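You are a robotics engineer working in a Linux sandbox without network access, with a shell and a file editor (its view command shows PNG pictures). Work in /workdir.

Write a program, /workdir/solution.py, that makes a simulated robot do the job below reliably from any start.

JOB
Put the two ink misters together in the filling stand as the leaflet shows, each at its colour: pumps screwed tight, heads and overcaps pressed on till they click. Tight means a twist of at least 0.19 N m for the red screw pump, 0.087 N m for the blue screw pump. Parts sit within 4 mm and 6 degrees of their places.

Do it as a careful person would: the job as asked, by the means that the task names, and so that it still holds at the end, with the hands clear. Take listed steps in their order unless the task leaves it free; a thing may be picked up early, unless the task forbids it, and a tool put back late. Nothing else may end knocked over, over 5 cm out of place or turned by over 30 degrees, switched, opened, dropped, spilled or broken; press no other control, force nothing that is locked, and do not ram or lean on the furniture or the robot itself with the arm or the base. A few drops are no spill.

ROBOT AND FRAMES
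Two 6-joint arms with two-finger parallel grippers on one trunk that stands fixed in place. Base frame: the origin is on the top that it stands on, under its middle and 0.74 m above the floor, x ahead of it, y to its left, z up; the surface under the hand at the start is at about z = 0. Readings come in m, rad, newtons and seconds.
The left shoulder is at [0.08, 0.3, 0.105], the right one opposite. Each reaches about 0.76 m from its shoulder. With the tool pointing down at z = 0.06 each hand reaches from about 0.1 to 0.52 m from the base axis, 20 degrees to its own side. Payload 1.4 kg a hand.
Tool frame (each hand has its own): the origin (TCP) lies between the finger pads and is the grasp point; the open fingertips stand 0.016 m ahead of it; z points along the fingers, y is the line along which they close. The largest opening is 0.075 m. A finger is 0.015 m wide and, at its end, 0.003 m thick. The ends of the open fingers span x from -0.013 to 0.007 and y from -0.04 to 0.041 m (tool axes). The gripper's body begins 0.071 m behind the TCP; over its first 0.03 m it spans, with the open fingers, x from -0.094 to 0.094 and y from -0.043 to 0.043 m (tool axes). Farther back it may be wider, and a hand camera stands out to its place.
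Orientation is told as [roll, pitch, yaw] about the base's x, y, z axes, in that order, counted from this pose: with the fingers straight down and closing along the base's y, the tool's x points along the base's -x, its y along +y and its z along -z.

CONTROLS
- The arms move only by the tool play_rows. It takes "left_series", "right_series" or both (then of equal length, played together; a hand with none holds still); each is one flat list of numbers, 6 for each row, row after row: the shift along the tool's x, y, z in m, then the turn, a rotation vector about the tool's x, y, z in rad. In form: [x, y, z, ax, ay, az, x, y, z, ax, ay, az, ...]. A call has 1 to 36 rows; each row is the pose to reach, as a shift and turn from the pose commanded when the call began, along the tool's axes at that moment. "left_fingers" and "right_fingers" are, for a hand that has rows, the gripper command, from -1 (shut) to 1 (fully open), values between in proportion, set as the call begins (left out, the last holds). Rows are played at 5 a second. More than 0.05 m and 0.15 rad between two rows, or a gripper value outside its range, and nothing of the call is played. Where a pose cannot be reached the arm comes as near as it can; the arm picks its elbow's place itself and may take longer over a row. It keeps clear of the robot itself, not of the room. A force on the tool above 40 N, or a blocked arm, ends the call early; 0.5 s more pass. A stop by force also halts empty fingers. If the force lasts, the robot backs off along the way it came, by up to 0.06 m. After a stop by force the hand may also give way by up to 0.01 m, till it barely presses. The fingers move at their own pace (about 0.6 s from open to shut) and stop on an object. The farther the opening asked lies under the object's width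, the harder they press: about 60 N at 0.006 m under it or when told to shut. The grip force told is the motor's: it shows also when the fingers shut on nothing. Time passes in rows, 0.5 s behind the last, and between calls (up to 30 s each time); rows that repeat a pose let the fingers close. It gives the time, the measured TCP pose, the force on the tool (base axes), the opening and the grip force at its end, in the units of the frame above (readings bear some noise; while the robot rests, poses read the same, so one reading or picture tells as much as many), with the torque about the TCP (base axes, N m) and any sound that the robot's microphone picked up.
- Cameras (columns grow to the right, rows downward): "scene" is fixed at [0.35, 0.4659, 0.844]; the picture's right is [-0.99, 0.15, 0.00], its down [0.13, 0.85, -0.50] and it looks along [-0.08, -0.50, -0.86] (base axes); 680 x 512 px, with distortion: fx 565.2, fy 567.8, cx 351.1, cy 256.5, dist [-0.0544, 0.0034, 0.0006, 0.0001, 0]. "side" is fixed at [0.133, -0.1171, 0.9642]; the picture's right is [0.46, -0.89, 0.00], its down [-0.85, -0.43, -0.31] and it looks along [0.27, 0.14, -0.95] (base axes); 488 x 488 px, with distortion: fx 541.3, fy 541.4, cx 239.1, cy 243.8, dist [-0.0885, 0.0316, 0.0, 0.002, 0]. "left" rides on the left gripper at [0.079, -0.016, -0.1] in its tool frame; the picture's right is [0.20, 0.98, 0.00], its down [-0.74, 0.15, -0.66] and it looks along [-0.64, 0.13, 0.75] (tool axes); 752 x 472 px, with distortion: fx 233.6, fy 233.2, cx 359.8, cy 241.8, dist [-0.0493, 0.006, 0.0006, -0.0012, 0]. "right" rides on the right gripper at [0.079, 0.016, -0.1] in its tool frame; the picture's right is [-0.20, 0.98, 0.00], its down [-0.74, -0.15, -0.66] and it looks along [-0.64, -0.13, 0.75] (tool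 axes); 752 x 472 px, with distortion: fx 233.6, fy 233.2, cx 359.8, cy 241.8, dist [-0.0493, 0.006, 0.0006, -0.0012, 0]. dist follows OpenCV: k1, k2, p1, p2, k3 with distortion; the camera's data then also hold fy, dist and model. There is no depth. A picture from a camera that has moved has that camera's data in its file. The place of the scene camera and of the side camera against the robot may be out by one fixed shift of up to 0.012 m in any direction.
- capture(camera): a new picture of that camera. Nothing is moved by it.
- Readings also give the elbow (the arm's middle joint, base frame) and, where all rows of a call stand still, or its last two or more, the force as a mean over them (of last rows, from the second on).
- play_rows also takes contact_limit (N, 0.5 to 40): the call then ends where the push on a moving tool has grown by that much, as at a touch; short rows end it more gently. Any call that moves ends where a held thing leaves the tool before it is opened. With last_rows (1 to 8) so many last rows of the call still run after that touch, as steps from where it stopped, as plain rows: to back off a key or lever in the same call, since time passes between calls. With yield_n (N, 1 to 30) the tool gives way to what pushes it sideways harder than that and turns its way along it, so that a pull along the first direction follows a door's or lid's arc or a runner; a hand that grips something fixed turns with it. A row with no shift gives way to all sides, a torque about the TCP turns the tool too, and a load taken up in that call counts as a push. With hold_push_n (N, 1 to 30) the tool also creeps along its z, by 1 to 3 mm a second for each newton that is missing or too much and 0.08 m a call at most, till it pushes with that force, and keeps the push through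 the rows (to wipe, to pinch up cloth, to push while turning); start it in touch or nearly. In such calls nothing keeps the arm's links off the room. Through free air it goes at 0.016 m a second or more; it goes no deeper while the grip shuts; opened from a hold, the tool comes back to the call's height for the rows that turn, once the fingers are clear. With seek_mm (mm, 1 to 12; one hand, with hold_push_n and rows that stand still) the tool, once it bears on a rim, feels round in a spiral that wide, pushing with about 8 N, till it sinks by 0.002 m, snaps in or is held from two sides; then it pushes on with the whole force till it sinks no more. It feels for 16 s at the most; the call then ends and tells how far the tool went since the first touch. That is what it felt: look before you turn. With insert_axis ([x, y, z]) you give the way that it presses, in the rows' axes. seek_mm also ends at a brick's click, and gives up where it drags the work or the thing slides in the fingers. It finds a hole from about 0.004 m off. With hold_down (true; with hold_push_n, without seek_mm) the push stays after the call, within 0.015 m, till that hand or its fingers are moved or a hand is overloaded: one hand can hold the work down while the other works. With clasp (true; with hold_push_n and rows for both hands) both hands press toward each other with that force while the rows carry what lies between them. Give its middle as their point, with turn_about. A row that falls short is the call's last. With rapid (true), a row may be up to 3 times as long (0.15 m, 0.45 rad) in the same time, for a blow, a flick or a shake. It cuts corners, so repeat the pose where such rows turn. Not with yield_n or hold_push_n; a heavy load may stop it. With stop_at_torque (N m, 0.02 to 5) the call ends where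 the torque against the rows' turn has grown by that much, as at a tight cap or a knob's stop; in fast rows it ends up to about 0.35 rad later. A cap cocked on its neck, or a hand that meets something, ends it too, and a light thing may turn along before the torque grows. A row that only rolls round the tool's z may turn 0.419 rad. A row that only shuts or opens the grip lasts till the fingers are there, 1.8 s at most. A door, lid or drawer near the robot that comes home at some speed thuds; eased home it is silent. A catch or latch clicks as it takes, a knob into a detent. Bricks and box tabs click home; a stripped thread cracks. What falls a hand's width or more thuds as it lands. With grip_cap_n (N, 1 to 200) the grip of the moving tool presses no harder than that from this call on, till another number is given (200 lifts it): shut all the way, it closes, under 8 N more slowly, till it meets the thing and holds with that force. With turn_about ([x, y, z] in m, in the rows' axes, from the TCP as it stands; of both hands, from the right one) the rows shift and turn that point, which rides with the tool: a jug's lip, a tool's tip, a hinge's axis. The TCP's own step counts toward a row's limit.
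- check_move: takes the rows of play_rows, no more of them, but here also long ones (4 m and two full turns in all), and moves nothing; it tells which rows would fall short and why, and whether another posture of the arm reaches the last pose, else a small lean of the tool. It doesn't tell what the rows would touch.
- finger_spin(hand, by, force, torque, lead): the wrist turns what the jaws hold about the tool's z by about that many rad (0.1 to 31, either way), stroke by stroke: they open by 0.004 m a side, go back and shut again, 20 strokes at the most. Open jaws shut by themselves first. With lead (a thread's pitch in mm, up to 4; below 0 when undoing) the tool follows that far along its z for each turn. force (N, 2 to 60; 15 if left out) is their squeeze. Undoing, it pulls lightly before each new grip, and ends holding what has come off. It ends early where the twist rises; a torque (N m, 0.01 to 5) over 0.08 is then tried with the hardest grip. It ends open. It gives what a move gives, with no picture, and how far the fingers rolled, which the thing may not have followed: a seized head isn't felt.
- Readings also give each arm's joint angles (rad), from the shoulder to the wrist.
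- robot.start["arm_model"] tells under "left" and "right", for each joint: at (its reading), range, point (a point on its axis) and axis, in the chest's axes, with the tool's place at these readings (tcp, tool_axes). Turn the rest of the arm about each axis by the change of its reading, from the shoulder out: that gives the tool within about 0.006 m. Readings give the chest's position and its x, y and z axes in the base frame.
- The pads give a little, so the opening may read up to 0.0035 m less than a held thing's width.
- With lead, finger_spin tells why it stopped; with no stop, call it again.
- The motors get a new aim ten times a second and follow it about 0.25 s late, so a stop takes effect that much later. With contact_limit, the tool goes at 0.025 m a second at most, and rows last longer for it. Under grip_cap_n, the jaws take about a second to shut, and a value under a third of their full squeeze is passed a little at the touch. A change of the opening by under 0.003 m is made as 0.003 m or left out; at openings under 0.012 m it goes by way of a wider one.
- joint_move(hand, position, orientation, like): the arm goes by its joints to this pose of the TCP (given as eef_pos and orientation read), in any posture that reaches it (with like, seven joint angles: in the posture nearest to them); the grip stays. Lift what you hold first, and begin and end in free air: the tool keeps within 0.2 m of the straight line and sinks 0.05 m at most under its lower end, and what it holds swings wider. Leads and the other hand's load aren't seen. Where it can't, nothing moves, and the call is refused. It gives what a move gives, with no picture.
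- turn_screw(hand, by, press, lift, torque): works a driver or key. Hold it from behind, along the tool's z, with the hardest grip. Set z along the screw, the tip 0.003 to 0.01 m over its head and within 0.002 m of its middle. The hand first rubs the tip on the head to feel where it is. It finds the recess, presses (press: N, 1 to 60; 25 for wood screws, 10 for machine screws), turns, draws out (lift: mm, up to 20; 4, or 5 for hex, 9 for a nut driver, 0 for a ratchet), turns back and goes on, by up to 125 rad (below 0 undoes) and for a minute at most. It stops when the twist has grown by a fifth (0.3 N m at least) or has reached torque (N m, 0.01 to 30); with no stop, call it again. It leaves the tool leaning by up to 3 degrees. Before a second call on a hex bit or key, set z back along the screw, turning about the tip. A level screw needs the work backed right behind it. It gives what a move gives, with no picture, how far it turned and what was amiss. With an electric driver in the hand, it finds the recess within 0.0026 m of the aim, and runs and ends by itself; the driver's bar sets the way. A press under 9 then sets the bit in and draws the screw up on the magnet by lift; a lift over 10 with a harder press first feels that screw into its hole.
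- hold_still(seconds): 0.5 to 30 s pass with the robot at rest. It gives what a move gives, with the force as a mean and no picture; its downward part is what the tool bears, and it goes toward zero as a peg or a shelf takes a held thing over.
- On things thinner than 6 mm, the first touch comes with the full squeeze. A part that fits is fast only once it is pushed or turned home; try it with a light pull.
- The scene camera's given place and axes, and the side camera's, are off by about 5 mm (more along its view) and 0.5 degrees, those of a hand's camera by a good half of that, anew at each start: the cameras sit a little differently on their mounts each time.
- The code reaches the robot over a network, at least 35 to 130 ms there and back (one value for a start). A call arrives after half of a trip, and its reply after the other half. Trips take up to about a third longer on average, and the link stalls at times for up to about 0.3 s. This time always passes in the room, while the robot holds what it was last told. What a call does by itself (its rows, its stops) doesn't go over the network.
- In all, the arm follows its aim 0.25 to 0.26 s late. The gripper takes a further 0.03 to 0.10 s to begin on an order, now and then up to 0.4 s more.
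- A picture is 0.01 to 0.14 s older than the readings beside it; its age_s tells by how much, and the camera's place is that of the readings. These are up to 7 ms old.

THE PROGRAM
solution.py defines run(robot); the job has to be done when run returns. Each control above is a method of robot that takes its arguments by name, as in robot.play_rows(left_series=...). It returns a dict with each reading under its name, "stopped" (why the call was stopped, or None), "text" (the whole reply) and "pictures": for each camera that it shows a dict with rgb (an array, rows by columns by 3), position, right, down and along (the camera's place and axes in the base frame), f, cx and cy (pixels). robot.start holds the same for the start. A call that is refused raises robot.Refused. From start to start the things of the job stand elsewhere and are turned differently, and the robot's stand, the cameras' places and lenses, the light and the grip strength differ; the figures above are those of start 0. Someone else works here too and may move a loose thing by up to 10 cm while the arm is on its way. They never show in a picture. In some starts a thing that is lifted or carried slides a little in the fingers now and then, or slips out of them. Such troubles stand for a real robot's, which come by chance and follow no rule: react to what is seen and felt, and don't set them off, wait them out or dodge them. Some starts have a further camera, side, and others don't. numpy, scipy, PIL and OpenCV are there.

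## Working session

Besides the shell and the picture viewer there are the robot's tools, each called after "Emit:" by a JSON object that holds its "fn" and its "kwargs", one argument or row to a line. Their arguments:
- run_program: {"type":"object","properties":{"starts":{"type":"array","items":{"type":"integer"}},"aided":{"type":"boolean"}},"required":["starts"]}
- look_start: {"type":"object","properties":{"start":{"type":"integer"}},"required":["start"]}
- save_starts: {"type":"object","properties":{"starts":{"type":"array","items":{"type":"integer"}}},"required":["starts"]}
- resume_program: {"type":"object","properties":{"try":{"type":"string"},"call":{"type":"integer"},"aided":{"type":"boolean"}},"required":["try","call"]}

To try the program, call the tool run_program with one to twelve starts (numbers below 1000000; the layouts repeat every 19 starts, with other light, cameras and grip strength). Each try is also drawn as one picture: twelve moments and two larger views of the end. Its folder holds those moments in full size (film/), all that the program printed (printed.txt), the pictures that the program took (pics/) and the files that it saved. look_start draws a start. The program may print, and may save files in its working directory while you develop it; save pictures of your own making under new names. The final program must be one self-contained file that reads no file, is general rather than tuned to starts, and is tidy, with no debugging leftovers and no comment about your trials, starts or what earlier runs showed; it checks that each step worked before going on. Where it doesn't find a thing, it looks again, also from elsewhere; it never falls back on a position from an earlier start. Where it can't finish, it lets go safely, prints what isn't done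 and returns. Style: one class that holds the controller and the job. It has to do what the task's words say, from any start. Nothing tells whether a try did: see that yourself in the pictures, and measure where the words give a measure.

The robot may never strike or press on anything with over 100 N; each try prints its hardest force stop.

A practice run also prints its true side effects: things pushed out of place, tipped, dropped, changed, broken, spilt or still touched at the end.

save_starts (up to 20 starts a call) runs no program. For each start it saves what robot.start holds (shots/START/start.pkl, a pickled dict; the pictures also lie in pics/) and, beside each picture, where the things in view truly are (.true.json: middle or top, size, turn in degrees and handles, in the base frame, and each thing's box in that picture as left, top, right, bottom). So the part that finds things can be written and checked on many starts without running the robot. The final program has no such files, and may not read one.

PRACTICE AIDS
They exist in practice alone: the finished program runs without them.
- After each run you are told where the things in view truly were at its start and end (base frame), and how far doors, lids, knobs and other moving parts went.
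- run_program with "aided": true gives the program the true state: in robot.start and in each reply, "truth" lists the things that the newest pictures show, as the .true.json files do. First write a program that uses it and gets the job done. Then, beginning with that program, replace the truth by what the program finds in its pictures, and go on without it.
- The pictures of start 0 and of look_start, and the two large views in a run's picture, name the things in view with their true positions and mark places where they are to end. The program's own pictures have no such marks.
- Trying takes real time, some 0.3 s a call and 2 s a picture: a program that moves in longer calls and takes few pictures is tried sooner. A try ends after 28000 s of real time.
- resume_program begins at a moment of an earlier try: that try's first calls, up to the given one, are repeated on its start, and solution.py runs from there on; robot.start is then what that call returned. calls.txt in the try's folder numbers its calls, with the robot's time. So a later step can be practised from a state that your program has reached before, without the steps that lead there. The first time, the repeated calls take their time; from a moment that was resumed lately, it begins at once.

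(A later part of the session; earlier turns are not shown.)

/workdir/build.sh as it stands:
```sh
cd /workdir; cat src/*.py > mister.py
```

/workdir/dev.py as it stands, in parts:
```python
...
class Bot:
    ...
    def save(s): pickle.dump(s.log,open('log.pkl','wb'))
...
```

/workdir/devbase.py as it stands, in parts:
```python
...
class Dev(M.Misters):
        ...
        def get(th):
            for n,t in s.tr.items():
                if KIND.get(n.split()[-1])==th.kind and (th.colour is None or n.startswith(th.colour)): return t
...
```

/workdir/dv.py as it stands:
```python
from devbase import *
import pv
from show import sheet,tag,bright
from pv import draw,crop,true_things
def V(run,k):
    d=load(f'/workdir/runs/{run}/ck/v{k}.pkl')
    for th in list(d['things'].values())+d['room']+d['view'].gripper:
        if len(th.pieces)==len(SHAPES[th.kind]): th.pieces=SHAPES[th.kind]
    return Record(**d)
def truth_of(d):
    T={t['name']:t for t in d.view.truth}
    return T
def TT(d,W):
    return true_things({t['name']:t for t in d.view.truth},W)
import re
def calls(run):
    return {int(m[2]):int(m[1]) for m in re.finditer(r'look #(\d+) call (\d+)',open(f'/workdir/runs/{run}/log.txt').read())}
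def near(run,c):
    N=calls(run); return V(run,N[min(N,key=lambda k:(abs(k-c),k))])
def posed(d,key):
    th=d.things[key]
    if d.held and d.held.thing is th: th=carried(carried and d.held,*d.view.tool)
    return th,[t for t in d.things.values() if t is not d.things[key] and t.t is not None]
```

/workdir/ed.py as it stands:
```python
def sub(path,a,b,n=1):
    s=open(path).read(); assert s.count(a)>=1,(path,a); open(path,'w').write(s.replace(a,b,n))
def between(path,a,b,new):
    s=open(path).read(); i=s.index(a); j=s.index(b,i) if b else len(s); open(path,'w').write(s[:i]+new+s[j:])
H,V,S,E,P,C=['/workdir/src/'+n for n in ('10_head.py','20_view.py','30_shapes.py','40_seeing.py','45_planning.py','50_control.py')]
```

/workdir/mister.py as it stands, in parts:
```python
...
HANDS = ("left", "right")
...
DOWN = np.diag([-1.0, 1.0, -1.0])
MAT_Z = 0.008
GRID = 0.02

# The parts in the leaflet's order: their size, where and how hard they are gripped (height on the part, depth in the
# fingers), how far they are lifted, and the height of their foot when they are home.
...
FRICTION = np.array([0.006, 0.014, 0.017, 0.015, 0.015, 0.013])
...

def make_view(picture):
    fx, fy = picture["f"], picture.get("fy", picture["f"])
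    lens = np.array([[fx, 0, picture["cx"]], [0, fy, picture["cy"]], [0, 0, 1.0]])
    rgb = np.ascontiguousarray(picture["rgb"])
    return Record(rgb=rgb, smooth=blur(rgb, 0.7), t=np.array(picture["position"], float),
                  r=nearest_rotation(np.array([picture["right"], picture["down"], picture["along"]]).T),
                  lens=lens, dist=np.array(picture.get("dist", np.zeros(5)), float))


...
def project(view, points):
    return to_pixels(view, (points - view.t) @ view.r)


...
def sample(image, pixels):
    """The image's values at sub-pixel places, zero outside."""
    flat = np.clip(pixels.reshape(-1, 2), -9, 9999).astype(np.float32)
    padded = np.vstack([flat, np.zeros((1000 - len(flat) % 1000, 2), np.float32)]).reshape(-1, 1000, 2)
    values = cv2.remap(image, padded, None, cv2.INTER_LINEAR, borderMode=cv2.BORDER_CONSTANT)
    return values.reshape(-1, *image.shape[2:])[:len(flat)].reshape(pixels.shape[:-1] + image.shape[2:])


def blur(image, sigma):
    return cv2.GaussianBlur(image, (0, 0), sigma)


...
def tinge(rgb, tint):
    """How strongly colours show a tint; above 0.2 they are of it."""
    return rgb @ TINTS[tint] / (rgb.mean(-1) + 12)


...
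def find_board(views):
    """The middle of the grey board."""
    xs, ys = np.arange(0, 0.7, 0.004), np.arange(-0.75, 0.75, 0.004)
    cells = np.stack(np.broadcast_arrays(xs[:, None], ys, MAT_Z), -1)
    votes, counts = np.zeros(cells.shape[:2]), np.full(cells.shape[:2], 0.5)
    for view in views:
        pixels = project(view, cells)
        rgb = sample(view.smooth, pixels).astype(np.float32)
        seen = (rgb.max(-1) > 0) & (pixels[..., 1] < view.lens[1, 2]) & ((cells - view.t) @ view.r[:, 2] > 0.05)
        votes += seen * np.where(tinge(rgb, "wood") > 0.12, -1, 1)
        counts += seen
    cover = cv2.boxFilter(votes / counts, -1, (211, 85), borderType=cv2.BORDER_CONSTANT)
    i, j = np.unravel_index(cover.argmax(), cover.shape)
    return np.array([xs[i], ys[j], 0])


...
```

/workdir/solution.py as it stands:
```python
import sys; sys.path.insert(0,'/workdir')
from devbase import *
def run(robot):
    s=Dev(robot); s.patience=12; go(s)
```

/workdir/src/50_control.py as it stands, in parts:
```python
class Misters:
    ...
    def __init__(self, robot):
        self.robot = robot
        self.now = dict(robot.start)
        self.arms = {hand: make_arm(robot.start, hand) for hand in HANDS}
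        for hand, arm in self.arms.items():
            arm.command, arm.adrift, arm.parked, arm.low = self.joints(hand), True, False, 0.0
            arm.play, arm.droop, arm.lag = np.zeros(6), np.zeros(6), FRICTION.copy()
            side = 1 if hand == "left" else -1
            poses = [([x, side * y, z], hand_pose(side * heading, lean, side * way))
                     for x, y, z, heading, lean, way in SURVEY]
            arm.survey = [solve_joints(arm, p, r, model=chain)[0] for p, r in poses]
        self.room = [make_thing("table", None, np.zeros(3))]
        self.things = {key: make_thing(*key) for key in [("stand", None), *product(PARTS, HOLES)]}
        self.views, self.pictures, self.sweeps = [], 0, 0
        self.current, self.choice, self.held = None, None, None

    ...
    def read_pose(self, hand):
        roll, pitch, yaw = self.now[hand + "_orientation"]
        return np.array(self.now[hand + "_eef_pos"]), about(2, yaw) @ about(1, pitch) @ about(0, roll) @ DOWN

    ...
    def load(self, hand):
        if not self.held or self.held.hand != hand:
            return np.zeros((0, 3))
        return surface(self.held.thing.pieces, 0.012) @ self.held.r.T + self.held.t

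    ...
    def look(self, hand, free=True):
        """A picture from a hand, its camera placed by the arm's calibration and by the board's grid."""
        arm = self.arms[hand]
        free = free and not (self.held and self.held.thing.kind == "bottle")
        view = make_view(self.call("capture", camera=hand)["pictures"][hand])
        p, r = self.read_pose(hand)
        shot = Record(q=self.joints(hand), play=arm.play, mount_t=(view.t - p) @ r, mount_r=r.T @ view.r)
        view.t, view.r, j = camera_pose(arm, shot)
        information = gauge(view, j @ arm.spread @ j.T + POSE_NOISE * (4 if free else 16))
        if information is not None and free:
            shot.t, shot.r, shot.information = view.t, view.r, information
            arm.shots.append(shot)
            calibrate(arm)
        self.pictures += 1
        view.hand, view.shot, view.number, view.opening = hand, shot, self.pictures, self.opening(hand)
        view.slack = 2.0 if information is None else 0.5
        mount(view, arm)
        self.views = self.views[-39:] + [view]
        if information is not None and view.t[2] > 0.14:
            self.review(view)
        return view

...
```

```bash
cd /workdir; ls shots | wc -l; cat > /tmp/x.py <<'EOF'
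from dv import *
import pickle
rows=[]
for s in sorted(map(int,os.listdir('shots'))):
    st=pickle.load(open(f'shots/{s}/start.pkl','rb'))
    for h in HANDS:
        rgb=st['pictures'][h]['rgb'].astype(np.float32)
        patch=rgb[380:420,300:420].reshape(-1,3)
        g=np.log(patch.mean(0))
        grey=rgb.mean(-1)
        hp=grey-blur(grey,1.0)
        noise=1.48*np.median(np.abs(hp[:250]))
        gr=np.hypot(cv2.Sobel(blur(grey,0.6),-1,1,0),cv2.Sobel(blur(grey,0.6),-1,0,1)); gr3=np.hypot(cv2.Sobel(blur(grey,3),-1,1,0),cv2.Sobel(blur(grey,3),-1,0,1))
        sharp=np.percentile(gr,99.7)/np.percentile(gr3,99.7)
        rows.append((s,h=='right',np.exp(g[1]),g[0]-g[1],g[2]-g[1],np.median(grey[:200]),noise,sharp,(rgb[:300].max(-1)>=254).mean(),st['pictures'][h]['f']))
R=np.array(rows,float); np.save('/tmp/cams.npy',R)
np.set_printoptions(suppress=True,linewidth=200,precision=3)
names='G r/g b/g level noise sharp sat f'.split()
for i,n in enumerate(names):
    c=R[:,2+i]; o=np.argsort(c)
    print(n,np.percentile(c,[0,5,50,95,100]),'low',[(int(R[k,0]),'lr'[int(R[k,1])]) for k in o[:4]],'high',[(int(R[k,0]),'lr'[int(R[k,1])]) for k in o[::-1][:4]])
EOF
sh py /tmp/x.py
```

```text
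119
G [33.328 39.935 49.908 63.267 69.235] low [(1074, 'l'), (1044, 'r'), (1031, 'r'), (1052, 'r')] high [(1036, 'r'), (1086, 'r'), (1091, 'l'), (1004, 'r')]
r/g [-0.14  -0.043  0.028  0.09   0.127] low [(1057, 'r'), (1039, 'r'), (1095, 'l'), (1056, 'l')] high [(1066, 'r'), (15, 'l'), (1015, 'r'), (1052, 'l')]
b/g [-0.221 -0.127 -0.067  0.012  0.074] low [(1031, 'r'), (1069, 'r'), (1069, 'l'), (1018, 'l')] high [(1057, 'r'), (1073, 'r'), (1089, 'r'), (1045, 'r')]
level [ 99.333 110.95  137.333 167.583 194.   ] low [(1074, 'l'), (1072, 'l'), (0, 'r'), (1039, 'l')] high [(1011, 'r'), (1090, 'r'), (1035, 'r'), (1036, 'r')]
noise [0.558 0.643 1.033 1.851 1.995] low [(1020, 'r'), (1090, 'l'), (1067, 'l'), (1099, 'r')] high [(1009, 'r'), (8, 'l'), (1073, 'r'), (1024, 'l')]
sharp [2.15  2.301 2.712 3.085 3.401] low [(1064, 'r'), (1021, 'r'), (1027, 'l'), (1059, 'r')] high [(1061, 'l'), (1074, 'l'), (1026, 'l'), (12, 'l')]
sat [0.    0.    0.    0.035 0.281] low [(0, 'l'), (0, 'r'), (1, 'l'), (1, 'r')] high [(1011, 'r'), (1090, 'r'), (1036, 'r'), (1035, 'r')]
f [233.6 233.6 233.6 233.6 233.6] low [(0, 'l'), (0, 'r'), (1, 'l'), (1, 'r')] high [(1099, 'r'), (1099, 'l'), (1098, 'r'), (1098, 'l')]
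```

```bash
cd /workdir; cat > /tmp/x.py <<'EOF'
from ed import *
sub(V,'''def make_view(picture):
    fx, fy = picture["f"], picture.get("fy", picture["f"])
    lens = np.array([[fx, 0, picture["cx"]], [0, fy, picture["cy"]], [0, 0, 1.0]])
    rgb = np.ascontiguousarray(picture["rgb"])
''','''def white_balance(picture):
    """The gains that undo a hand camera's colour cast; it always has the gripper's grey body in view."""
    gains = GRIPPER_TONE / picture["rgb"][380:420, 300:420].mean((0, 1))
    return gains / gains.mean()


def make_view(picture, gains):
    fx, fy = picture["f"], picture.get("fy", picture["f"])
    lens = np.array([[fx, 0, picture["cx"]], [0, fy, picture["cy"]], [0, 0, 1.0]])
    rgb = np.ascontiguousarray(np.minimum(picture["rgb"] * gains + 0.5, 255), np.uint8)
''')
sub(H,'''MAT_Z = 0.008
GRID = 0.02
''','''MAT_Z = 0.008
GRID = 0.02
GRIPPER_TONE = np.array([1.03, 1.0, 0.94])
''')
sub(C,'''            arm.play, arm.droop, arm.lag = np.zeros(6), np.zeros(6), FRICTION.copy()
''','''            arm.play, arm.droop, arm.lag = np.zeros(6), np.zeros(6), FRICTION.copy()
            arm.gains = white_balance(robot.start["pictures"][hand])
''')
sub(C,'''["pictures"][hand])
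        p, r = self.read_pose(hand)''','''["pictures"][hand], arm.gains)
        p, r = self.read_pose(hand)''')
EOF
sh py /tmp/x.py; sh build.sh; grep -n "make_view" *.py | grep -v "^mister\|^solution"; cat devbase.py | head -80
cat > /tmp/y.py <<'EOF'
from dv import *
from PIL import Image
seen=set(); out=[]
for run in sorted(os.listdir('runs'))[::-1]:
    st=run.split('_')[1]
    if run<'044' or st in seen or not os.path.exists(f'runs/{run}/ck/v17.pkl') or not os.path.exists(f'runs/{run}/ck/v1.pkl'): continue
    seen.add(st)
    gains={h:white_balance({'rgb':np.array(Image.open(f'runs/{run}/pics/000_{h}.png').convert('RGB'))}) for h in HANDS}
    d=load(f'runs/{run}/ck/v17.pkl')
    views=[load(f'runs/{run}/ck/v{k}.pkl')['view'] for k in range(1,17)]
    b0=find_board(views)
    for v in views:
        v.rgb=np.minimum(v.rgb*gains[v.hand]+0.5,255).astype(np.uint8); v.smooth=blur(v.rgb,0.7)
    b1=find_board(views)
    line=f'{run} {b0[:2].round(3)} {b1[:2].round(3)}'
    for h in HANDS:
        B,T=[],[]
        for v in views:
            if v.hand!=h: continue
            for L,xs,ys in ((B,np.arange(-.1,.1,.005),np.arange(-.35,.35,.005)),(T,np.arange(-.25,-.19,.005),np.arange(-.5,.5,.005))):
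                c=np.stack(np.broadcast_arrays(xs[:,None],ys,MAT_Z),-1).reshape(-1,3)+b1
                px=project(v,c); s=sample(v.smooth,px).astype(np.float32); ok=(s.max(1)>0)&(px[:,1]<200)&((c-v.t)@v.r[:,2]>0.05)
                L.append(tinge(s[ok],'wood'))
        line+=f' | {np.percentile(np.concatenate(B),[10,50,70]).round(2)} {np.percentile(np.concatenate(T),[20,50]).round(2)}'
    print(line)
EOF
sh py /tmp/y.py
```

```text
devbase_old.py:50:            v=make_view(cam,s.call('capture',camera=cam)['pictures'][cam]); v.n=s.n; s.shown.append(v)
import sys,pickle,time,os,traceback,functools
sys.path.insert(0,'/workdir')
import mister as M
from mister import *
np.set_printoptions(precision=1,suppress=True,linewidth=220)
KNOWN=('time_s','chest','taken','truth','head pan')+tuple(h+'_'+k for h in HANDS for k in ('eef','ori','force','mo','op','grip','joint','elb','mean'))+('left joints allow','right joints allow')
KIND={'stand':'stand','bottle':'bottle','pump':'pump','head':'head','overcap':'cap','rack':'rack'}
MID={'stand':15,'bottle':43,'pump':-16.5,'head':6.5,'cap':15.5,'rack':37}
def fmt(x):
    if isinstance(x,Record) and hasattr(x,'kind'): return name_of(x).replace(' ','_')
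    if isinstance(x,Record): return '.'
    if isinstance(x,np.ndarray): return '.' if x.size>3 else str(x*1000)
    if isinstance(x,float): return '%.4g'%x
    return str(x)[:60]
class Saver(pickle.Pickler):
    def persistent_id(s,o):
        if isinstance(o,np.ndarray) and o.dtype==np.uint8 and o.ndim==3: return s.ids.get(id(o))
class Loader(pickle.Unpickler):
    def persistent_load(s,pid):
        im=np.load(pid[0]+'.npy'); return blur(im,0.7) if pid[1] else im
def load(path): return Loader(open(path,'rb')).load()
class Dev(M.Misters):
    patience=2
    def __init__(s,robot):
        s.f=open('log.txt','w'); s.n=0; s.depth=0; s.tr={}; s.errs=[]; s.t0=time.time()
        super().__init__(robot)
    def say(s,*a): print(' '*s.depth+' '.join(str(x) for x in a),file=s.f,flush=True)
    def call(s,name,**k):
        s.n+=1
        try: r=super().call(name,**k)
        except RuntimeError: s.n-=0; raise
        for t in r.get('truth') or []: s.tr[t['name']]=t
        extra=[l for l in r['text'].split('\n') if not l.startswith(KNOWN)]
        if extra or r['stopped']: s.say('[%d %s]'%(s.n,name),r['stopped'],str(extra)[:300])
        return r
    def look(s,h,*a,**k):
        v=super().look(h,*a,**k); v.n=s.n; v.path=os.path.abspath('ck/%d'%s.n); os.makedirs('ck',exist_ok=True); np.save(v.path,v.rgb); v.truth=s.now.get('truth')
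        s.say('look #%d call %d'%(v.number,s.n),h,'' if v.slack<1 else 'UNGAUGED',[name_of(t) for t in s.things.values() if t.missed==v.number] or '')
        s.dump('v%d.pkl'%v.number,dict(view=v,things=s.things,room=s.room,held=s.held))
        return v
    def dump(s,name,d):
        os.makedirs('ck',exist_ok=True); p=Saver(open('ck/'+name,'wb')); p.ids={}
        for v in s.views:
            if hasattr(v,'path'): p.ids[id(v.rgb)]=(v.path,0); p.ids[id(v.smooth)]=(v.path,1)
        p.dump(d)
    def checkpoint(s):
        d={k:v for k,v in vars(s).items() if k not in ('robot','f')}; d['now']=dict(d['now'],pictures=None); s.dump('s%d.pkl'%s.n,d)
    def true(s,th):
        """true foot and axis in the job's frame"""
        def get(th):
            for n,t in s.tr.items():
                if KIND.get(n.split()[-1])==th.kind and (th.colour is None or n.startswith(th.colour)): return t
        t,st=get(th),s.things.get(('stand',None))
        if not t or st is None or st.t is None or not get(st): return ''
        w=(st.t-get(st)['centre'])*[1,1,0]; ax=(about(2,np.radians(t['yaw']))@about(1,np.radians(t['tilt'])))[:,2]
        return 'TRUE %s t%s y%.0f'%((np.array(t['centre'])+w-ax*MID[th.kind]/1000)*1000,t['tilt'],t['yaw'])
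    def where(s,th): return '%s %s t%.1f %s'%(name_of(th),th.t*1000,np.degrees(np.arccos(np.clip(th.r[2,2],-1,1))),s.true(th))
    def st(s,h):
        p,r=s.pose(h); return 'p %s l%.0f F %s Mz %s op %.1f g%.0f'%(p*1000,np.degrees(np.arccos(-r[2,2])),np.array(s.now[h+'_force']),s.now[h+'_moment'][2],s.now[h+'_opening']*1000,s.now[h+'_grip_force'])
    def survey(s):
        if not s.views: super().survey()
    def advance(s):
        s.checkpoint(); s.say('== CK %d t=%.0f real %.0f'%(s.n,s.now['time_s'],time.time()-s.t0),name_of(min([p for p in s.undone() if p.kind==s.undone()[0].kind],key=lambda p:p.put_off)))
        try: super().advance()
        except (TypeError,ValueError,KeyError,IndexError,AttributeError,NameError) as e: s.say(traceback.format_exc()); s.errs.append('%d:CRASH %r'%(s.n,e)); raise
        except RuntimeError as e: s.say('!! ',e); s.errs.append('%d:%s'%(s.n,e)); assert len(s.errs)<s.patience,'patience'; raise
    def check_hold(s,view):
        h=s.held; t0,r0,seen=h.t,h.r,h.seen; del FITS[:]; super().check_hold(view)
        s.say('hold',*(['SLID',(h.t-t0)*1000,np.degrees(turn_of(h.r@r0.T))] if np.linalg.norm(h.t-t0)>0.001 or np.linalg.norm(turn_of(h.r@r0.T))>0.02 else []),'sup',' '.join('%.2f'%f.support for f in FITS),'/%d'%FITS[0].expected,s.where(carried(h,*view.tool)))
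    def follow(s,th,view):
        t0=th.t; del FITS[:]
        try: super().follow(th,view)
        finally: s.say('follow d',(th.t-t0)*1000,'sup',' '.join('%.2f'%f.support for f in FITS),s.where(th))
    def inspect(s,h,th):
        try: super().inspect(h,th)
        finally: s.say('inspect sup %.2f/%d'%(FITS[-1].support,FITS[-1].expected),s.where(th),s.rel(th))
    def rel(s,th):
        if th.kind!='pump' or not s.tr: return ''
        y=(s.tr[th.colour+' screw pump']['yaw']-s.tr[th.colour+' spray bottle']['yaw'])%360; y0=vars(th).setdefault('y0',y)
        return 'REL %d'%((y-y0+180)%360-180)
073_start55 [0.31 0.06] [0.31 0.06] | [0.03 0.04 0.05] [0.17 0.2 ] | [0.04 0.05 0.07] [0.27 0.28]
073_start54 [0.29 0.09] [0.29 0.09] | [0.02 0.03 0.04] [0.15 0.18] | [0.03 0.04 0.06] [0.16 0.27]
073_start53 [0.35 0.  ] [0.35 0.  ] | [0.02 0.03 0.03] [0.2  0.24] | [0.02 0.03 0.06] [0.24 0.26]
073_start52 [0.31 0.04] [0.31 0.04] | [0.02 0.03 0.06] [0.14 0.17] | [0.02 0.03 0.2 ] [0.25 0.26]
073_start51 [ 0.35 -0.  ] [ 0.35 -0.  ] | [0.03 0.03 0.04] [0.2  0.24] | [0.01 0.02 0.05] [0.24 0.26]
073_start50 [0.35 0.16] [0.35 0.16] | [0.03 0.03 0.05] [0.19 0.24] | [0.03 0.03 0.06] [0.26 0.27]
073_start49 [ 0.29 -0.04] [ 0.29 -0.04] | [0.02 0.03 0.04] [0.13 0.16] | [0.03 0.04 0.06] [0.25 0.27]
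073_start48 [0.35 0.52] [0.35 0.1 ] | [0.03 0.04 0.04] [0.18 0.23] | [0.02 0.03 0.05] [0.25 0.27]
062_start46 [ 0.35 -0.  ] [ 0.35 -0.  ] | [0.02 0.02 0.03] [0.16 0.2 ] | [0.02 0.03 0.07] [0.25 0.26]
056_start37 [0.37 0.04] [0.37 0.04] | [0.02 0.02 0.04] [0.18 0.23] | [0.03 0.04 0.07] [0.26 0.27]
056_start36 [0.31 0.04] [0.31 0.04] | [0.02 0.03 0.05] [0.15 0.18] | [0.   0.01 0.04] [0.24 0.25]
056_start35 [0.29 0.08] [0.29 0.08] | [0.01 0.02 0.04] [0.13 0.17] | [-0.01  0.01  0.05] [0.23 0.24]
056_start34 [0.35 0.  ] [ 0.35 -0.  ] | [0.01 0.02 0.02] [0.19 0.23] | [0.04 0.04 0.07] [0.26 0.27]
054_start33 [0.31 0.04] [0.31 0.04] | [0.03 0.03 0.05] [0.16 0.19] | [0.02 0.03 0.19] [0.25 0.26]
054_start32 [ 0.35 -0.  ] [ 0.35 -0.  ] | [0.03 0.04 0.05] [0.21 0.25] | [0.01 0.02 0.04] [0.24 0.26]
054_start31 [0.35 0.16] [0.35 0.16] | [0.02 0.02 0.04] [0.18 0.22] | [0.03 0.04 0.07] [0.27 0.28]
054_start29 [0.35 0.1 ] [0.35 0.1 ] | [0.   0.01 0.02] [0.16 0.21] | [0.02 0.03 0.05] [0.26 0.27]
052_start30 [ 0.29 -0.04] [ 0.29 -0.04] | [0.03 0.03 0.05] [0.14 0.17] | [0.03 0.04 0.06] [0.24 0.27]
051_start28 [0.35 0.1 ] [0.35 0.1 ] | [0.02 0.03 0.04] [0.17 0.22] | [0.03 0.03 0.06] [0.26 0.27]
051_start27 [0.35 0.01] [0.35 0.01] | [0.03 0.04 0.04] [0.18 0.22] | [0.04 0.05 0.08] [0.25 0.27]
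046_start26 [0.35 0.  ] [0.35 0.  ] | [0.03 0.03 0.03] [0.19 0.24] | [0.04 0.04 0.07] [0.26 0.27]
046_start25 [ 0.35 -0.  ] [ 0.35 -0.  ] | [0.02 0.03 0.03] [0.19 0.24] | [0.03 0.04 0.06] [0.25 0.27]
046_start24 [0.35 0.02] [0.35 0.  ] | [0.03 0.04 0.06] [0.19 0.24] | [0.01 0.02 0.04] [0.25 0.26]
046_start23 [0.31 0.1 ] [0.31 0.1 ] | [0.03 0.04 0.06] [0.17 0.19] | [0.04 0.05 0.07] [0.27 0.28]
046_start22 [ 0.35 -0.  ] [ 0.35 -0.  ] | [0.02 0.03 0.03] [0.19 0.24] | [0.03 0.03 0.08] [0.25 0.27]
046_start21 [0.35 0.1 ] [0.35 0.1 ] | [0.02 0.03 0.03] [0.18 0.23] | [0.03 0.04 0.07] [0.26 0.27]
046_start20 [0.35 0.04] [0.35 0.04] | [0.03 0.04 0.04] [0.2  0.25] | [0.03 0.03 0.05] [0.25 0.27]
046_start19 [0.35 0.1 ] [0.35 0.1 ] | [0.   0.01 0.02] [0.15 0.21] | [0.03 0.04 0.07] [0.26 0.27]
044_start9 [0.35 0.1 ] [0.35 0.1 ] | [0.03 0.04 0.05] [0.18 0.23] | [0.02 0.03 0.05] [0.25 0.26]
044_start18 [0.37 0.04] [0.37 0.04] | [0.02 0.02 0.03] [0.18 0.23] | [0.03 0.04 0.07] [0.25 0.27]
044_start17 [0.31 0.04] [0.31 0.04] | [0.   0.01 0.03] [0.14 0.16] | [0.03 0.04 0.05] [0.26 0.27]
044_start16 [0.29 0.08] [0.29 0.08] | [0.03 0.03 0.05] [0.16 0.2 ] | [0.03 0.04 0.07] [0.26 0.27]
044_start15 [0.35 0.  ] [0.35 0.  ] | [0.02 0.02 0.03] [0.19 0.23] | [0.02 0.03 0.06] [0.25 0.26]
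044_start14 [0.31 0.04] [0.31 0.04] | [0.04 0.05 0.06] [0.17 0.2 ] | [0.03 0.03 0.21] [0.25 0.26]
044_start13 [ 0.37 -0.  ] [ 0.37 -0.  ] | [0.03 0.04 0.04] [0.21 0.25] | [0.03 0.04 0.06] [0.25 0.27]
044_start12 [0.35 0.16] [0.35 0.16] | [0.03 0.04 0.05] [0.19 0.24] | [0.03 0.03 0.05] [0.26 0.27]
044_start11 [ 0.29 -0.04] [ 0.29 -0.04] | [0.02 0.03 0.04] [0.12 0.16] | [0.03 0.04 0.07] [0.25 0.27]
044_start10 [0.35 0.1 ] [0.35 0.1 ] | [0.03 0.04 0.04] [0.19 0.24] | [0.02 0.03 0.05] [0.26 0.27]
044_start1 [0.35 0.04] [0.35 0.04] | [0.03 0.04 0.04] [0.2  0.24] | [0.04 0.04 0.06] [0.26 0.27]
```

```bash
cd /workdir; sed -i 's/tinge(rgb, "wood") > 0.12, -1, 1/tinge(rgb, "wood") > 0.1, -1, 1/' src/40_seeing.py; awk 'length>120' src/*.py; sh build.sh; cp mister.py solution.py; python3 -c "import solution"
```

```text
(no output)
```

Emit:
{"fn": "run_program", "kwargs": {
  "starts": [48]
}}

```text
start 48: the program ran to its end; ended at 1497 s after 529 calls; force stops 0; side effects: none; picture: runs/079_start48/film.png
truly, at the start (base frame, m): filling stand middle [0.284, 0.056, 0.023], turned 180.0 degrees; red spray bottle middle [0.463, 0.097, 0.051], turned -146.0 degrees; blue spray bottle middle [0.353, 0.249, 0.051], turned -33.0 degrees; red screw pump middle [0.425, -0.173, 0.066], turned -90.0 degrees; red spray head middle [0.337, -0.016, 0.015], turned -5.0 degrees; red overcap middle [0.381, 0.304, 0.021], turned -34.0 degrees; blue screw pump middle [0.425, -0.107, 0.066], turned -90.0 degrees; blue spray head middle [0.284, 0.234, 0.015], turned -177.0 degrees; blue overcap middle [0.406, 0.041, 0.021], turned 153.0 degrees; pump rack middle [0.425, -0.14, 0.045], turned -90.0 degrees; mister project board middle [0.355, 0.1, 0.004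], turned -90.0 degrees; mister leaflet middle [0.625, 0.1, 0.133], turned -90.0 degrees; folded teal t-shirt middle [0.326, -0.704, 0.01], turned -91.0 degrees; folded teal t-shirt middle [0.321, -0.709, 0.03], turned -89.0 degrees
truly, at the end (base frame, m): filling stand middle [0.284, 0.056, 0.023], turned 180.0 degrees; red spray bottle middle [0.33, 0.048, 0.055], turned 30.0 degrees; blue spray bottle middle [0.24, 0.047, 0.055], turned 87.0 degrees; red screw pump middle [0.33, 0.048, 0.072], turned 131.0 degrees; red spray head middle [0.33, 0.048, 0.121], turned 13.0 degrees; red overcap middle [0.33, 0.048, 0.12], turned 100.0 degrees; blue screw pump middle [0.24, 0.047, 0.072], turned 122.0 degrees; blue spray head middle [0.24, 0.047, 0.121], turned -175.0 degrees; blue overcap middle [0.24, 0.047, 0.12], turned 143.0 degrees; pump rack middle [0.425, -0.14, 0.045], turned -90.0 degrees; mister project board middle [0.355, 0.1, 0.004], turned -90.0 degrees; folded teal t-shirt middle [0.321, -0.709, 0.03], turned -89.0 degrees; folded teal t-shirt middle [0.326, -0.704, 0.01], turned -91.0 degrees; mister leaflet middle [0.625, 0.1, 0.133], turned -90.0 degrees
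Both misters are put together.
```

```bash
cd /workdir; cp mister.py good_v79.py; cp -r src src_v79; cat fresh.sh ov.sh; sh fresh.sh 12
```

```text
cat > /workdir/solution.py <<F
import sys; sys.path.insert(0,'/workdir')
from devbase import *
def run(robot):
    s=Dev(robot); s.patience=${1:-2}; go(s)
F
for d in /workdir/runs/$1*; do echo "$(basename $d): $(grep "== CK\|^!!" $d/log.txt | sed 's/== CK \([0-9]*\) t=[0-9]* real [0-9]* \(.\)[a-z]* \(.\).*/\1\2\3/' | cut -c1-50 | tr '\n' ' ') [$(grep '== CK' $d/log.txt | tail -1 | cut -d' ' -f6)s]"; done
```

Emit:
{"fn": "run_program", "kwargs": {
  "starts": [1057,1031,1011,1064,1009,1074,1036,1021],
  "aided": true
}}

```text
start 1057: the program ran to its end; ended at 1379 s after 498 calls; force stops 0; side effects: none; picture: runs/080_start1057/film.png
truly, at the start (base frame, m): filling stand middle [0.294, 0.094, 0.023], turned -20.0 degrees; red spray bottle middle [0.439, 0.13, 0.051], turned -59.0 degrees; blue spray bottle middle [0.415, 0.356, 0.051], turned 101.0 degrees; red screw pump middle [0.425, -0.123, 0.066], turned -90.0 degrees; red spray head middle [0.346, -0.001, 0.015], turned -10.0 degrees; red overcap middle [0.348, 0.306, 0.021], turned -67.0 degrees; blue screw pump middle [0.425, -0.057, 0.066], turned -90.0 degrees; blue spray head middle [0.345, 0.201, 0.015], turned -63.0 degrees; blue overcap middle [0.432, 0.016, 0.021], turned 178.0 degrees; mister project board middle [0.355, 0.15, 0.004], turned -90.0 degrees; pump rack middle [0.425, -0.09, 0.045], turned -90.0 degrees; mister leaflet middle [0.625, 0.15, 0.133], turned -90.0 degrees; folded teal t-shirt middle [0.326, -0.654, 0.01], turned -91.0 degrees; folded teal t-shirt middle [0.321, -0.659, 0.03], turned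 -89.0 degrees
truly, at the end (base frame, m): filling stand middle [0.294, 0.094, 0.023], turned -20.0 degrees; red spray bottle middle [0.256, 0.116, 0.055], turned 109.0 degrees; blue spray bottle middle [0.34, 0.086, 0.055], turned -126.0 degrees; red screw pump middle [0.256, 0.116, 0.072], turned 138.0 degrees; red spray head middle [0.256, 0.116, 0.121], turned 61.0 degrees; red overcap middle [0.256, 0.116, 0.12], turned 104.0 degrees; blue screw pump middle [0.34, 0.086, 0.072], turned 114.0 degrees; blue overcap middle [0.34, 0.086, 0.12], turned 85.0 degrees; mister project board middle [0.355, 0.15, 0.004], turned -90.0 degrees; folded teal t-shirt middle [0.321, -0.659, 0.03], turned -89.0 degrees; folded teal t-shirt middle [0.326, -0.654, 0.01], turned -91.0 degrees; pump rack middle [0.425, -0.09, 0.045], turned -90.0 degrees; mister leaflet middle [0.625, 0.15, 0.133], turned -90.0 degrees
Both misters are put together.
calls 498 t 1379

start 1031: the program ran to its end; ended at 1606 s after 610 calls; force stops 0; side effects: none; picture: runs/080_start1031/film.png
truly, at the start (base frame, m): filling stand middle [0.327, 0.043, 0.023], turned 150.0 degrees; red spray bottle middle [0.308, 0.205, 0.051], turned -89.0 degrees; blue spray bottle middle [0.446, 0.169, 0.051], turned -132.0 degrees; red screw pump middle [0.41, -0.266, 0.066], turned -85.0 degrees; red spray head middle [0.374, -0.13, 0.015], turned -52.0 degrees; red overcap middle [0.355, 0.173, 0.021], turned -1.0 degrees; blue screw pump middle [0.413, -0.197, 0.066], turned -90.0 degrees; blue spray head middle [0.28, 0.157, 0.015], turned 14.0 degrees; blue overcap middle [0.405, -0.09, 0.021], turned 176.0 degrees; pump rack middle [0.413, -0.23, 0.045], turned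 -90.0 degrees; mister project board middle [0.343, 0.01, 0.004], turned -90.0 degrees; mister leaflet middle [0.628, 0.012, 0.133], turned -91.0 degrees
truly, at the end (base frame, m): filling stand middle [0.327, 0.043, 0.023], turned 150.0 degrees; red spray bottle middle [0.363, 0.014, 0.055], turned 14.0 degrees; blue spray bottle middle [0.285, 0.059, 0.055], turned 49.0 degrees; red screw pump middle [0.363, 0.014, 0.072], turned 79.0 degrees; red spray head middle [0.363, 0.014, 0.121], turned -43.0 degrees; red overcap middle [0.363, 0.014, 0.12], turned 159.0 degrees; blue screw pump middle [0.285, 0.059, 0.072], turned 133.0 degrees; blue overcap middle [0.285, 0.059, 0.12], turned -136.0 degrees; pump rack middle [0.413, -0.23, 0.045], turned -90.0 degrees; mister project board middle [0.343, 0.01, 0.004], turned -90.0 degrees
Both misters are put together.
calls 610 t 1606 78:the left arm was stopped: stopped in row 9 (left hand): the held thing left the tool; the commanded pose is now the measured one; 444:the left arm was stopped: stopped in row 7 (left hand): the held thing left the tool; the commanded pose is now the measured one; 506:the blue cap isn't seen where it was; 518:there is no room to get at the blue cap

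start 1011: the program ran to its end; ended at 1683 s after 631 calls; force stops 0; side effects: none; picture: runs/080_start1011/film.png
truly, at the start (base frame, m): filling stand middle [0.275, 0.1, 0.023], turned -90.0 degrees; red spray bottle middle [0.401, 0.299, 0.051], turned -66.0 degrees; blue spray bottle middle [0.333, 0.106, 0.051], turned 1.0 degrees; red screw pump middle [0.375, -0.173, 0.066], turned -90.0 degrees; red spray head middle [0.258, -0.068, 0.015], turned 2.0 degrees; red overcap middle [0.331, 0.306, 0.021], turned -93.0 degrees; blue screw pump middle [0.375, -0.107, 0.066], turned -90.0 degrees; blue spray head middle [0.283, 0.248, 0.015], turned -70.0 degrees; blue overcap middle [0.367, 0.0, 0.021], turned -53.0 degrees; pump rack middle [0.375, -0.14, 0.045], turned -90.0 degrees; mister project board middle [0.305, 0.1, 0.004], turned -90.0 degrees; mister leaflet middle [0.575, 0.1, 0.133], turned -90.0 degrees; folded teal t-shirt middle [0.276, -0.704, 0.01], turned -91.0 degrees; folded teal t-shirt middle [0.271, -0.709, 0.03], turned -89.0 degrees
truly, at the end (base frame, m): filling stand middle [0.275, 0.1, 0.023], turned -90.0 degrees; red spray bottle middle [0.284, 0.144, 0.055], turned 87.0 degrees; blue spray bottle middle [0.283, 0.054, 0.055], turned 165.0 degrees; red screw pump middle [0.284, 0.144, 0.072], turned 134.0 degrees; red spray head middle [0.284, 0.144, 0.121], turned 128.0 degrees; red overcap middle [0.284, 0.144, 0.12], turned 83.0 degrees; blue screw pump middle [0.283, 0.054, 0.072], turned 124.0 degrees; blue overcap middle [0.283, 0.054, 0.12], turned -177.0 degrees; pump rack middle [0.375, -0.14, 0.045], turned -90.0 degrees; mister project board middle [0.305, 0.1, 0.004], turned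 -90.0 degrees; folded teal t-shirt middle [0.271, -0.709, 0.03], turned -89.0 degrees; folded teal t-shirt middle [0.276, -0.704, 0.01], turned -91.0 degrees; mister leaflet middle [0.575, 0.1, 0.133], turned -90.0 degrees
Both misters are put together.
calls 631 t 1684 321:the red head isn't seen on its place; 457:the left arm was stopped: stopped in row 6 (left hand): the held thing left the tool; the commanded pose is now the measured one

start 1064: the program ran to its end; ended at 1513 s after 541 calls; force stops 0; side effects: none; picture: runs/080_start1064/film.png
truly, at the start (base frame, m): filling stand middle [0.315, 0.053, 0.023], turned -2.0 degrees; red spray bottle middle [0.323, -0.105, 0.051], turned 79.0 degrees; blue spray bottle middle [0.385, 0.134, 0.051], turned -104.0 degrees; red screw pump middle [0.425, -0.173, 0.066], turned -90.0 degrees; red spray head middle [0.349, -0.038, 0.015], turned -115.0 degrees; red overcap middle [0.366, 0.292, 0.021], turned -88.0 degrees; blue screw pump middle [0.425, -0.107, 0.066], turned -90.0 degrees; blue spray head middle [0.287, 0.266, 0.015], turned 109.0 degrees; blue overcap middle [0.473, -0.001, 0.021], turned 166.0 degrees; pump rack middle [0.425, -0.14, 0.045], turned -90.0 degrees; mister project board middle [0.355, 0.1, 0.004], turned -90.0 degrees; mister leaflet middle [0.629, 0.09, 0.133], turned -91.0 degrees; folded teal t-shirt middle [0.326, -0.704, 0.01], turned -91.0 degrees; folded teal t-shirt middle [0.321, -0.709, 0.03], turned -89.0 degrees
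truly, at the end (base frame, m): filling stand middle [0.315, 0.053, 0.023], turned -3.0 degrees; red spray bottle middle [0.27, 0.064, 0.055], turned -76.0 degrees; blue spray bottle middle [0.362, 0.059, 0.055], turned 23.0 degrees; red screw pump middle [0.27, 0.064, 0.072], turned 137.0 degrees; red overcap middle [0.27, 0.064, 0.12], turned 168.0 degrees; blue screw pump middle [0.362, 0.059, 0.072], turned 68.0 degrees; blue spray head middle [0.362, 0.059, 0.121], turned 126.0 degrees; blue overcap middle [0.362, 0.059, 0.12], turned -104.0 degrees; pump rack middle [0.425, -0.14, 0.045], turned -90.0 degrees; mister project board middle [0.355, 0.1, 0.004], turned -90.0 degrees; folded teal t-shirt middle [0.321, -0.709, 0.03], turned -89.0 degrees; folded teal t-shirt middle [0.326, -0.704, 0.01], turned -91.0 degrees
Both misters are put together.
calls 541 t 1513

start 1009: the program ran to its end; ended at 1163 s after 476 calls; force stops 0; side effects: none; picture: runs/080_start1009/film.png
truly, at the start (base frame, m): filling stand middle [0.291, 0.074, 0.023], turned 150.0 degrees; red spray bottle middle [0.455, 0.09, 0.051], turned -100.0 degrees; blue spray bottle middle [0.35, 0.264, 0.051], turned 82.0 degrees; red screw pump middle [0.425, -0.173, 0.066], turned -90.0 degrees; red spray head middle [0.282, -0.033, 0.015], turned -62.0 degrees; red overcap middle [0.367, 0.323, 0.021], turned 123.0 degrees; blue screw pump middle [0.425, -0.107, 0.066], turned -90.0 degrees; blue spray head middle [0.289, 0.206, 0.015], turned 41.0 degrees; blue overcap middle [0.455, 0.02, 0.024], turned -90.0 degrees; pump rack middle [0.425, -0.14, 0.045], turned -90.0 degrees; mister project board middle [0.355, 0.1, 0.004], turned -90.0 degrees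; mister leaflet middle [0.625, 0.1, 0.133], turned -90.0 degrees; folded teal t-shirt middle [0.326, -0.704, 0.01], turned -91.0 degrees; folded teal t-shirt middle [0.321, -0.709, 0.03], turned -89.0 degrees
truly, at the end (base frame, m): filling stand middle [0.291, 0.074, 0.023], turned 150.0 degrees; red spray bottle middle [0.328, 0.045, 0.055], turned 64.0 degrees; blue spray bottle middle [0.25, 0.09, 0.055], turned -126.0 degrees; red screw pump middle [0.328, 0.045, 0.072], turned 125.0 degrees; red spray head middle [0.328, 0.045, 0.121], turned -71.0 degrees; red overcap middle [0.328, 0.045, 0.12], turned 90.0 degrees; blue screw pump middle [0.25, 0.09, 0.072], turned 122.0 degrees; blue overcap middle [0.25, 0.09, 0.12], turned -89.0 degrees; pump rack middle [0.425, -0.14, 0.045], turned -90.0 degrees; mister project board middle [0.355, 0.1, 0.004], turned -90.0 degrees; folded teal t-shirt middle [0.321, -0.709, 0.03], turned -89.0 degrees; folded teal t-shirt middle [0.326, -0.704, 0.01], turned -91.0 degrees; mister leaflet middle [0.625, 0.1, 0.133], turned -90.0 degrees
Both misters are put together.
calls 476 t 1163

start 1074: the program ran to its end; ended at 1314 s after 525 calls; force stops 0; side effects: none; picture: runs/080_start1074/film.png
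truly, at the start (base frame, m): filling stand middle [0.284, 0.056, 0.023], turned 180.0 degrees; red spray bottle middle [0.463, 0.097, 0.051], turned -146.0 degrees; blue spray bottle middle [0.353, 0.249, 0.051], turned -33.0 degrees; red screw pump middle [0.425, -0.173, 0.066], turned -90.0 degrees; red spray head middle [0.337, -0.016, 0.015], turned -5.0 degrees; red overcap middle [0.381, 0.304, 0.021], turned -34.0 degrees; blue screw pump middle [0.425, -0.107, 0.066], turned -90.0 degrees; blue spray head middle [0.284, 0.234, 0.015], turned -177.0 degrees; blue overcap middle [0.406, 0.041, 0.021], turned 153.0 degrees; pump rack middle [0.425, -0.14, 0.045], turned -90.0 degrees; mister project board middle [0.355, 0.1, 0.004], turned -90.0 degrees; mister leaflet middle [0.625, 0.1, 0.133], turned -90.0 degrees; folded teal t-shirt middle [0.326, -0.704, 0.01], turned -91.0 degrees; folded teal t-shirt middle [0.321, -0.709, 0.03], turned -89.0 degrees
truly, at the end (base frame, m): filling stand middle [0.284, 0.056, 0.023], turned 180.0 degrees; red spray bottle middle [0.329, 0.046, 0.055], turned 30.0 degrees; blue spray bottle middle [0.24, 0.048, 0.055], turned 100.0 degrees; red screw pump middle [0.329, 0.046, 0.072], turned 126.0 degrees; red spray head middle [0.329, 0.046, 0.121], turned 33.0 degrees; red overcap middle [0.329, 0.046, 0.12], turned 101.0 degrees; blue screw pump middle [0.24, 0.048, 0.072], turned 124.0 degrees; blue spray head middle [0.24, 0.048, 0.121], turned -179.0 degrees; blue overcap middle [0.24, 0.048, 0.12], turned 146.0 degrees; pump rack middle [0.425, -0.14, 0.045], turned -90.0 degrees; mister project board middle [0.355, 0.1, 0.004], turned -90.0 degrees; folded teal t-shirt middle [0.321, -0.709, 0.03],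 turned -89.0 degrees; folded teal t-shirt middle [0.326, -0.704, 0.01], turned -91.0 degrees; mister leaflet middle [0.625, 0.1, 0.133], turned -90.0 degrees
Both misters are put together.
calls 525 t 1314 334:the blue head isn't seen where it was

start 1036: the program ran to its end; ended at 1574 s after 555 calls; force stops 0; side effects: none; picture: runs/080_start1036/film.png
truly, at the start (base frame, m): filling stand middle [0.284, 0.056, 0.023], turned 180.0 degrees; red spray bottle middle [0.463, 0.097, 0.051], turned -146.0 degrees; blue spray bottle middle [0.353, 0.249, 0.051], turned -33.0 degrees; red screw pump middle [0.425, -0.173, 0.066], turned -90.0 degrees; red spray head middle [0.337, -0.016, 0.015], turned -5.0 degrees; red overcap middle [0.381, 0.304, 0.021], turned -34.0 degrees; blue screw pump middle [0.425, -0.107, 0.066], turned -90.0 degrees; blue spray head middle [0.284, 0.234, 0.015], turned -177.0 degrees; blue overcap middle [0.406, 0.041, 0.021], turned 153.0 degrees; pump rack middle [0.425, -0.14, 0.045], turned -90.0 degrees; mister project board middle [0.355, 0.1, 0.004], turned -90.0 degrees; mister leaflet middle [0.625, 0.1, 0.133], turned -90.0 degrees; folded teal t-shirt middle [0.326, -0.704, 0.01], turned -91.0 degrees; folded teal t-shirt middle [0.321, -0.709, 0.03], turned -89.0 degrees
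truly, at the end (base frame, m): filling stand middle [0.284, 0.056, 0.023], turned 180.0 degrees; red spray bottle middle [0.33, 0.047, 0.055], turned 26.0 degrees; blue spray bottle middle [0.239, 0.048, 0.055], turned 88.0 degrees; red screw pump middle [0.33, 0.047, 0.072], turned 124.0 degrees; red spray head middle [0.33, 0.047, 0.121], turned 33.0 degrees; red overcap middle [0.33, 0.047, 0.12], turned 104.0 degrees; blue screw pump middle [0.239, 0.048, 0.072], turned 131.0 degrees; blue spray head middle [0.239, 0.048, 0.121], turned -178.0 degrees; blue overcap middle [0.239, 0.048, 0.12], turned 145.0 degrees; pump rack middle [0.425, -0.14, 0.045], turned -90.0 degrees; mister project board middle [0.355, 0.1, 0.004], turned -90.0 degrees; folded teal t-shirt middle [0.321, -0.709, 0.03], turned -89.0 degrees; folded teal t-shirt middle [0.326, -0.704, 0.01], turned -91.0 degrees; mister leaflet middle [0.625, 0.1, 0.133], turned -90.0 degrees
Both misters are put together.
calls 555 t 1574

start 1021: the program ran to its end; ended at 1318 s after 522 calls; force stops 0; side effects: none; picture: runs/080_start1021/film.png
truly, at the start (base frame, m): filling stand middle [0.242, 0.02, 0.023], turned 88.0 degrees; red spray bottle middle [0.243, 0.262, 0.051], turned 116.0 degrees; blue spray bottle middle [0.423, 0.203, 0.051], turned 156.0 degrees; red screw pump middle [0.375, -0.223, 0.066], turned -90.0 degrees; red spray head middle [0.244, -0.128, 0.015], turned 93.0 degrees; red overcap middle [0.304, 0.265, 0.021], turned -5.0 degrees; blue screw pump middle [0.375, -0.157, 0.066], turned -90.0 degrees; blue spray head middle [0.309, 0.207, 0.015], turned -62.0 degrees; blue overcap middle [0.392, -0.076, 0.021], turned -6.0 degrees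; pump rack middle [0.375, -0.19, 0.045], turned -90.0 degrees; mister project board middle [0.305, 0.05, 0.004], turned -90.0 degrees; mister leaflet middle [0.575, 0.05, 0.133], turned -90.0 degrees
truly, at the end (base frame, m): filling stand middle [0.242, 0.02, 0.023], turned 88.0 degrees; red spray bottle middle [0.233, -0.024, 0.055], turned -151.0 degrees; blue spray bottle middle [0.236, 0.065, 0.055], turned -52.0 degrees; red screw pump middle [0.233, -0.024, 0.072], turned 141.0 degrees; red spray head middle [0.233, -0.024, 0.121], turned 113.0 degrees; red overcap middle [0.233, -0.024, 0.12], turned 156.0 degrees; blue screw pump middle [0.236, 0.065, 0.072], turned 133.0 degrees; blue overcap middle [0.236, 0.065, 0.12], turned 73.0 degrees; pump rack middle [0.375, -0.19, 0.045], turned -90.0 degrees; mister project board middle [0.305, 0.05, 0.004], turned -90.0 degrees; folded teal t-shirt middle [0.271, -0.759, 0.03], turned -89.0 degrees; folded teal t-shirt middle [0.276, -0.754, 0.01], turned -91.0 degrees; mister leaflet middle [0.575, 0.05, 0.133], turned -90.0 degrees
Both misters are put together.
calls 522 t 1318 317:the blue head isn't seen where it was
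```

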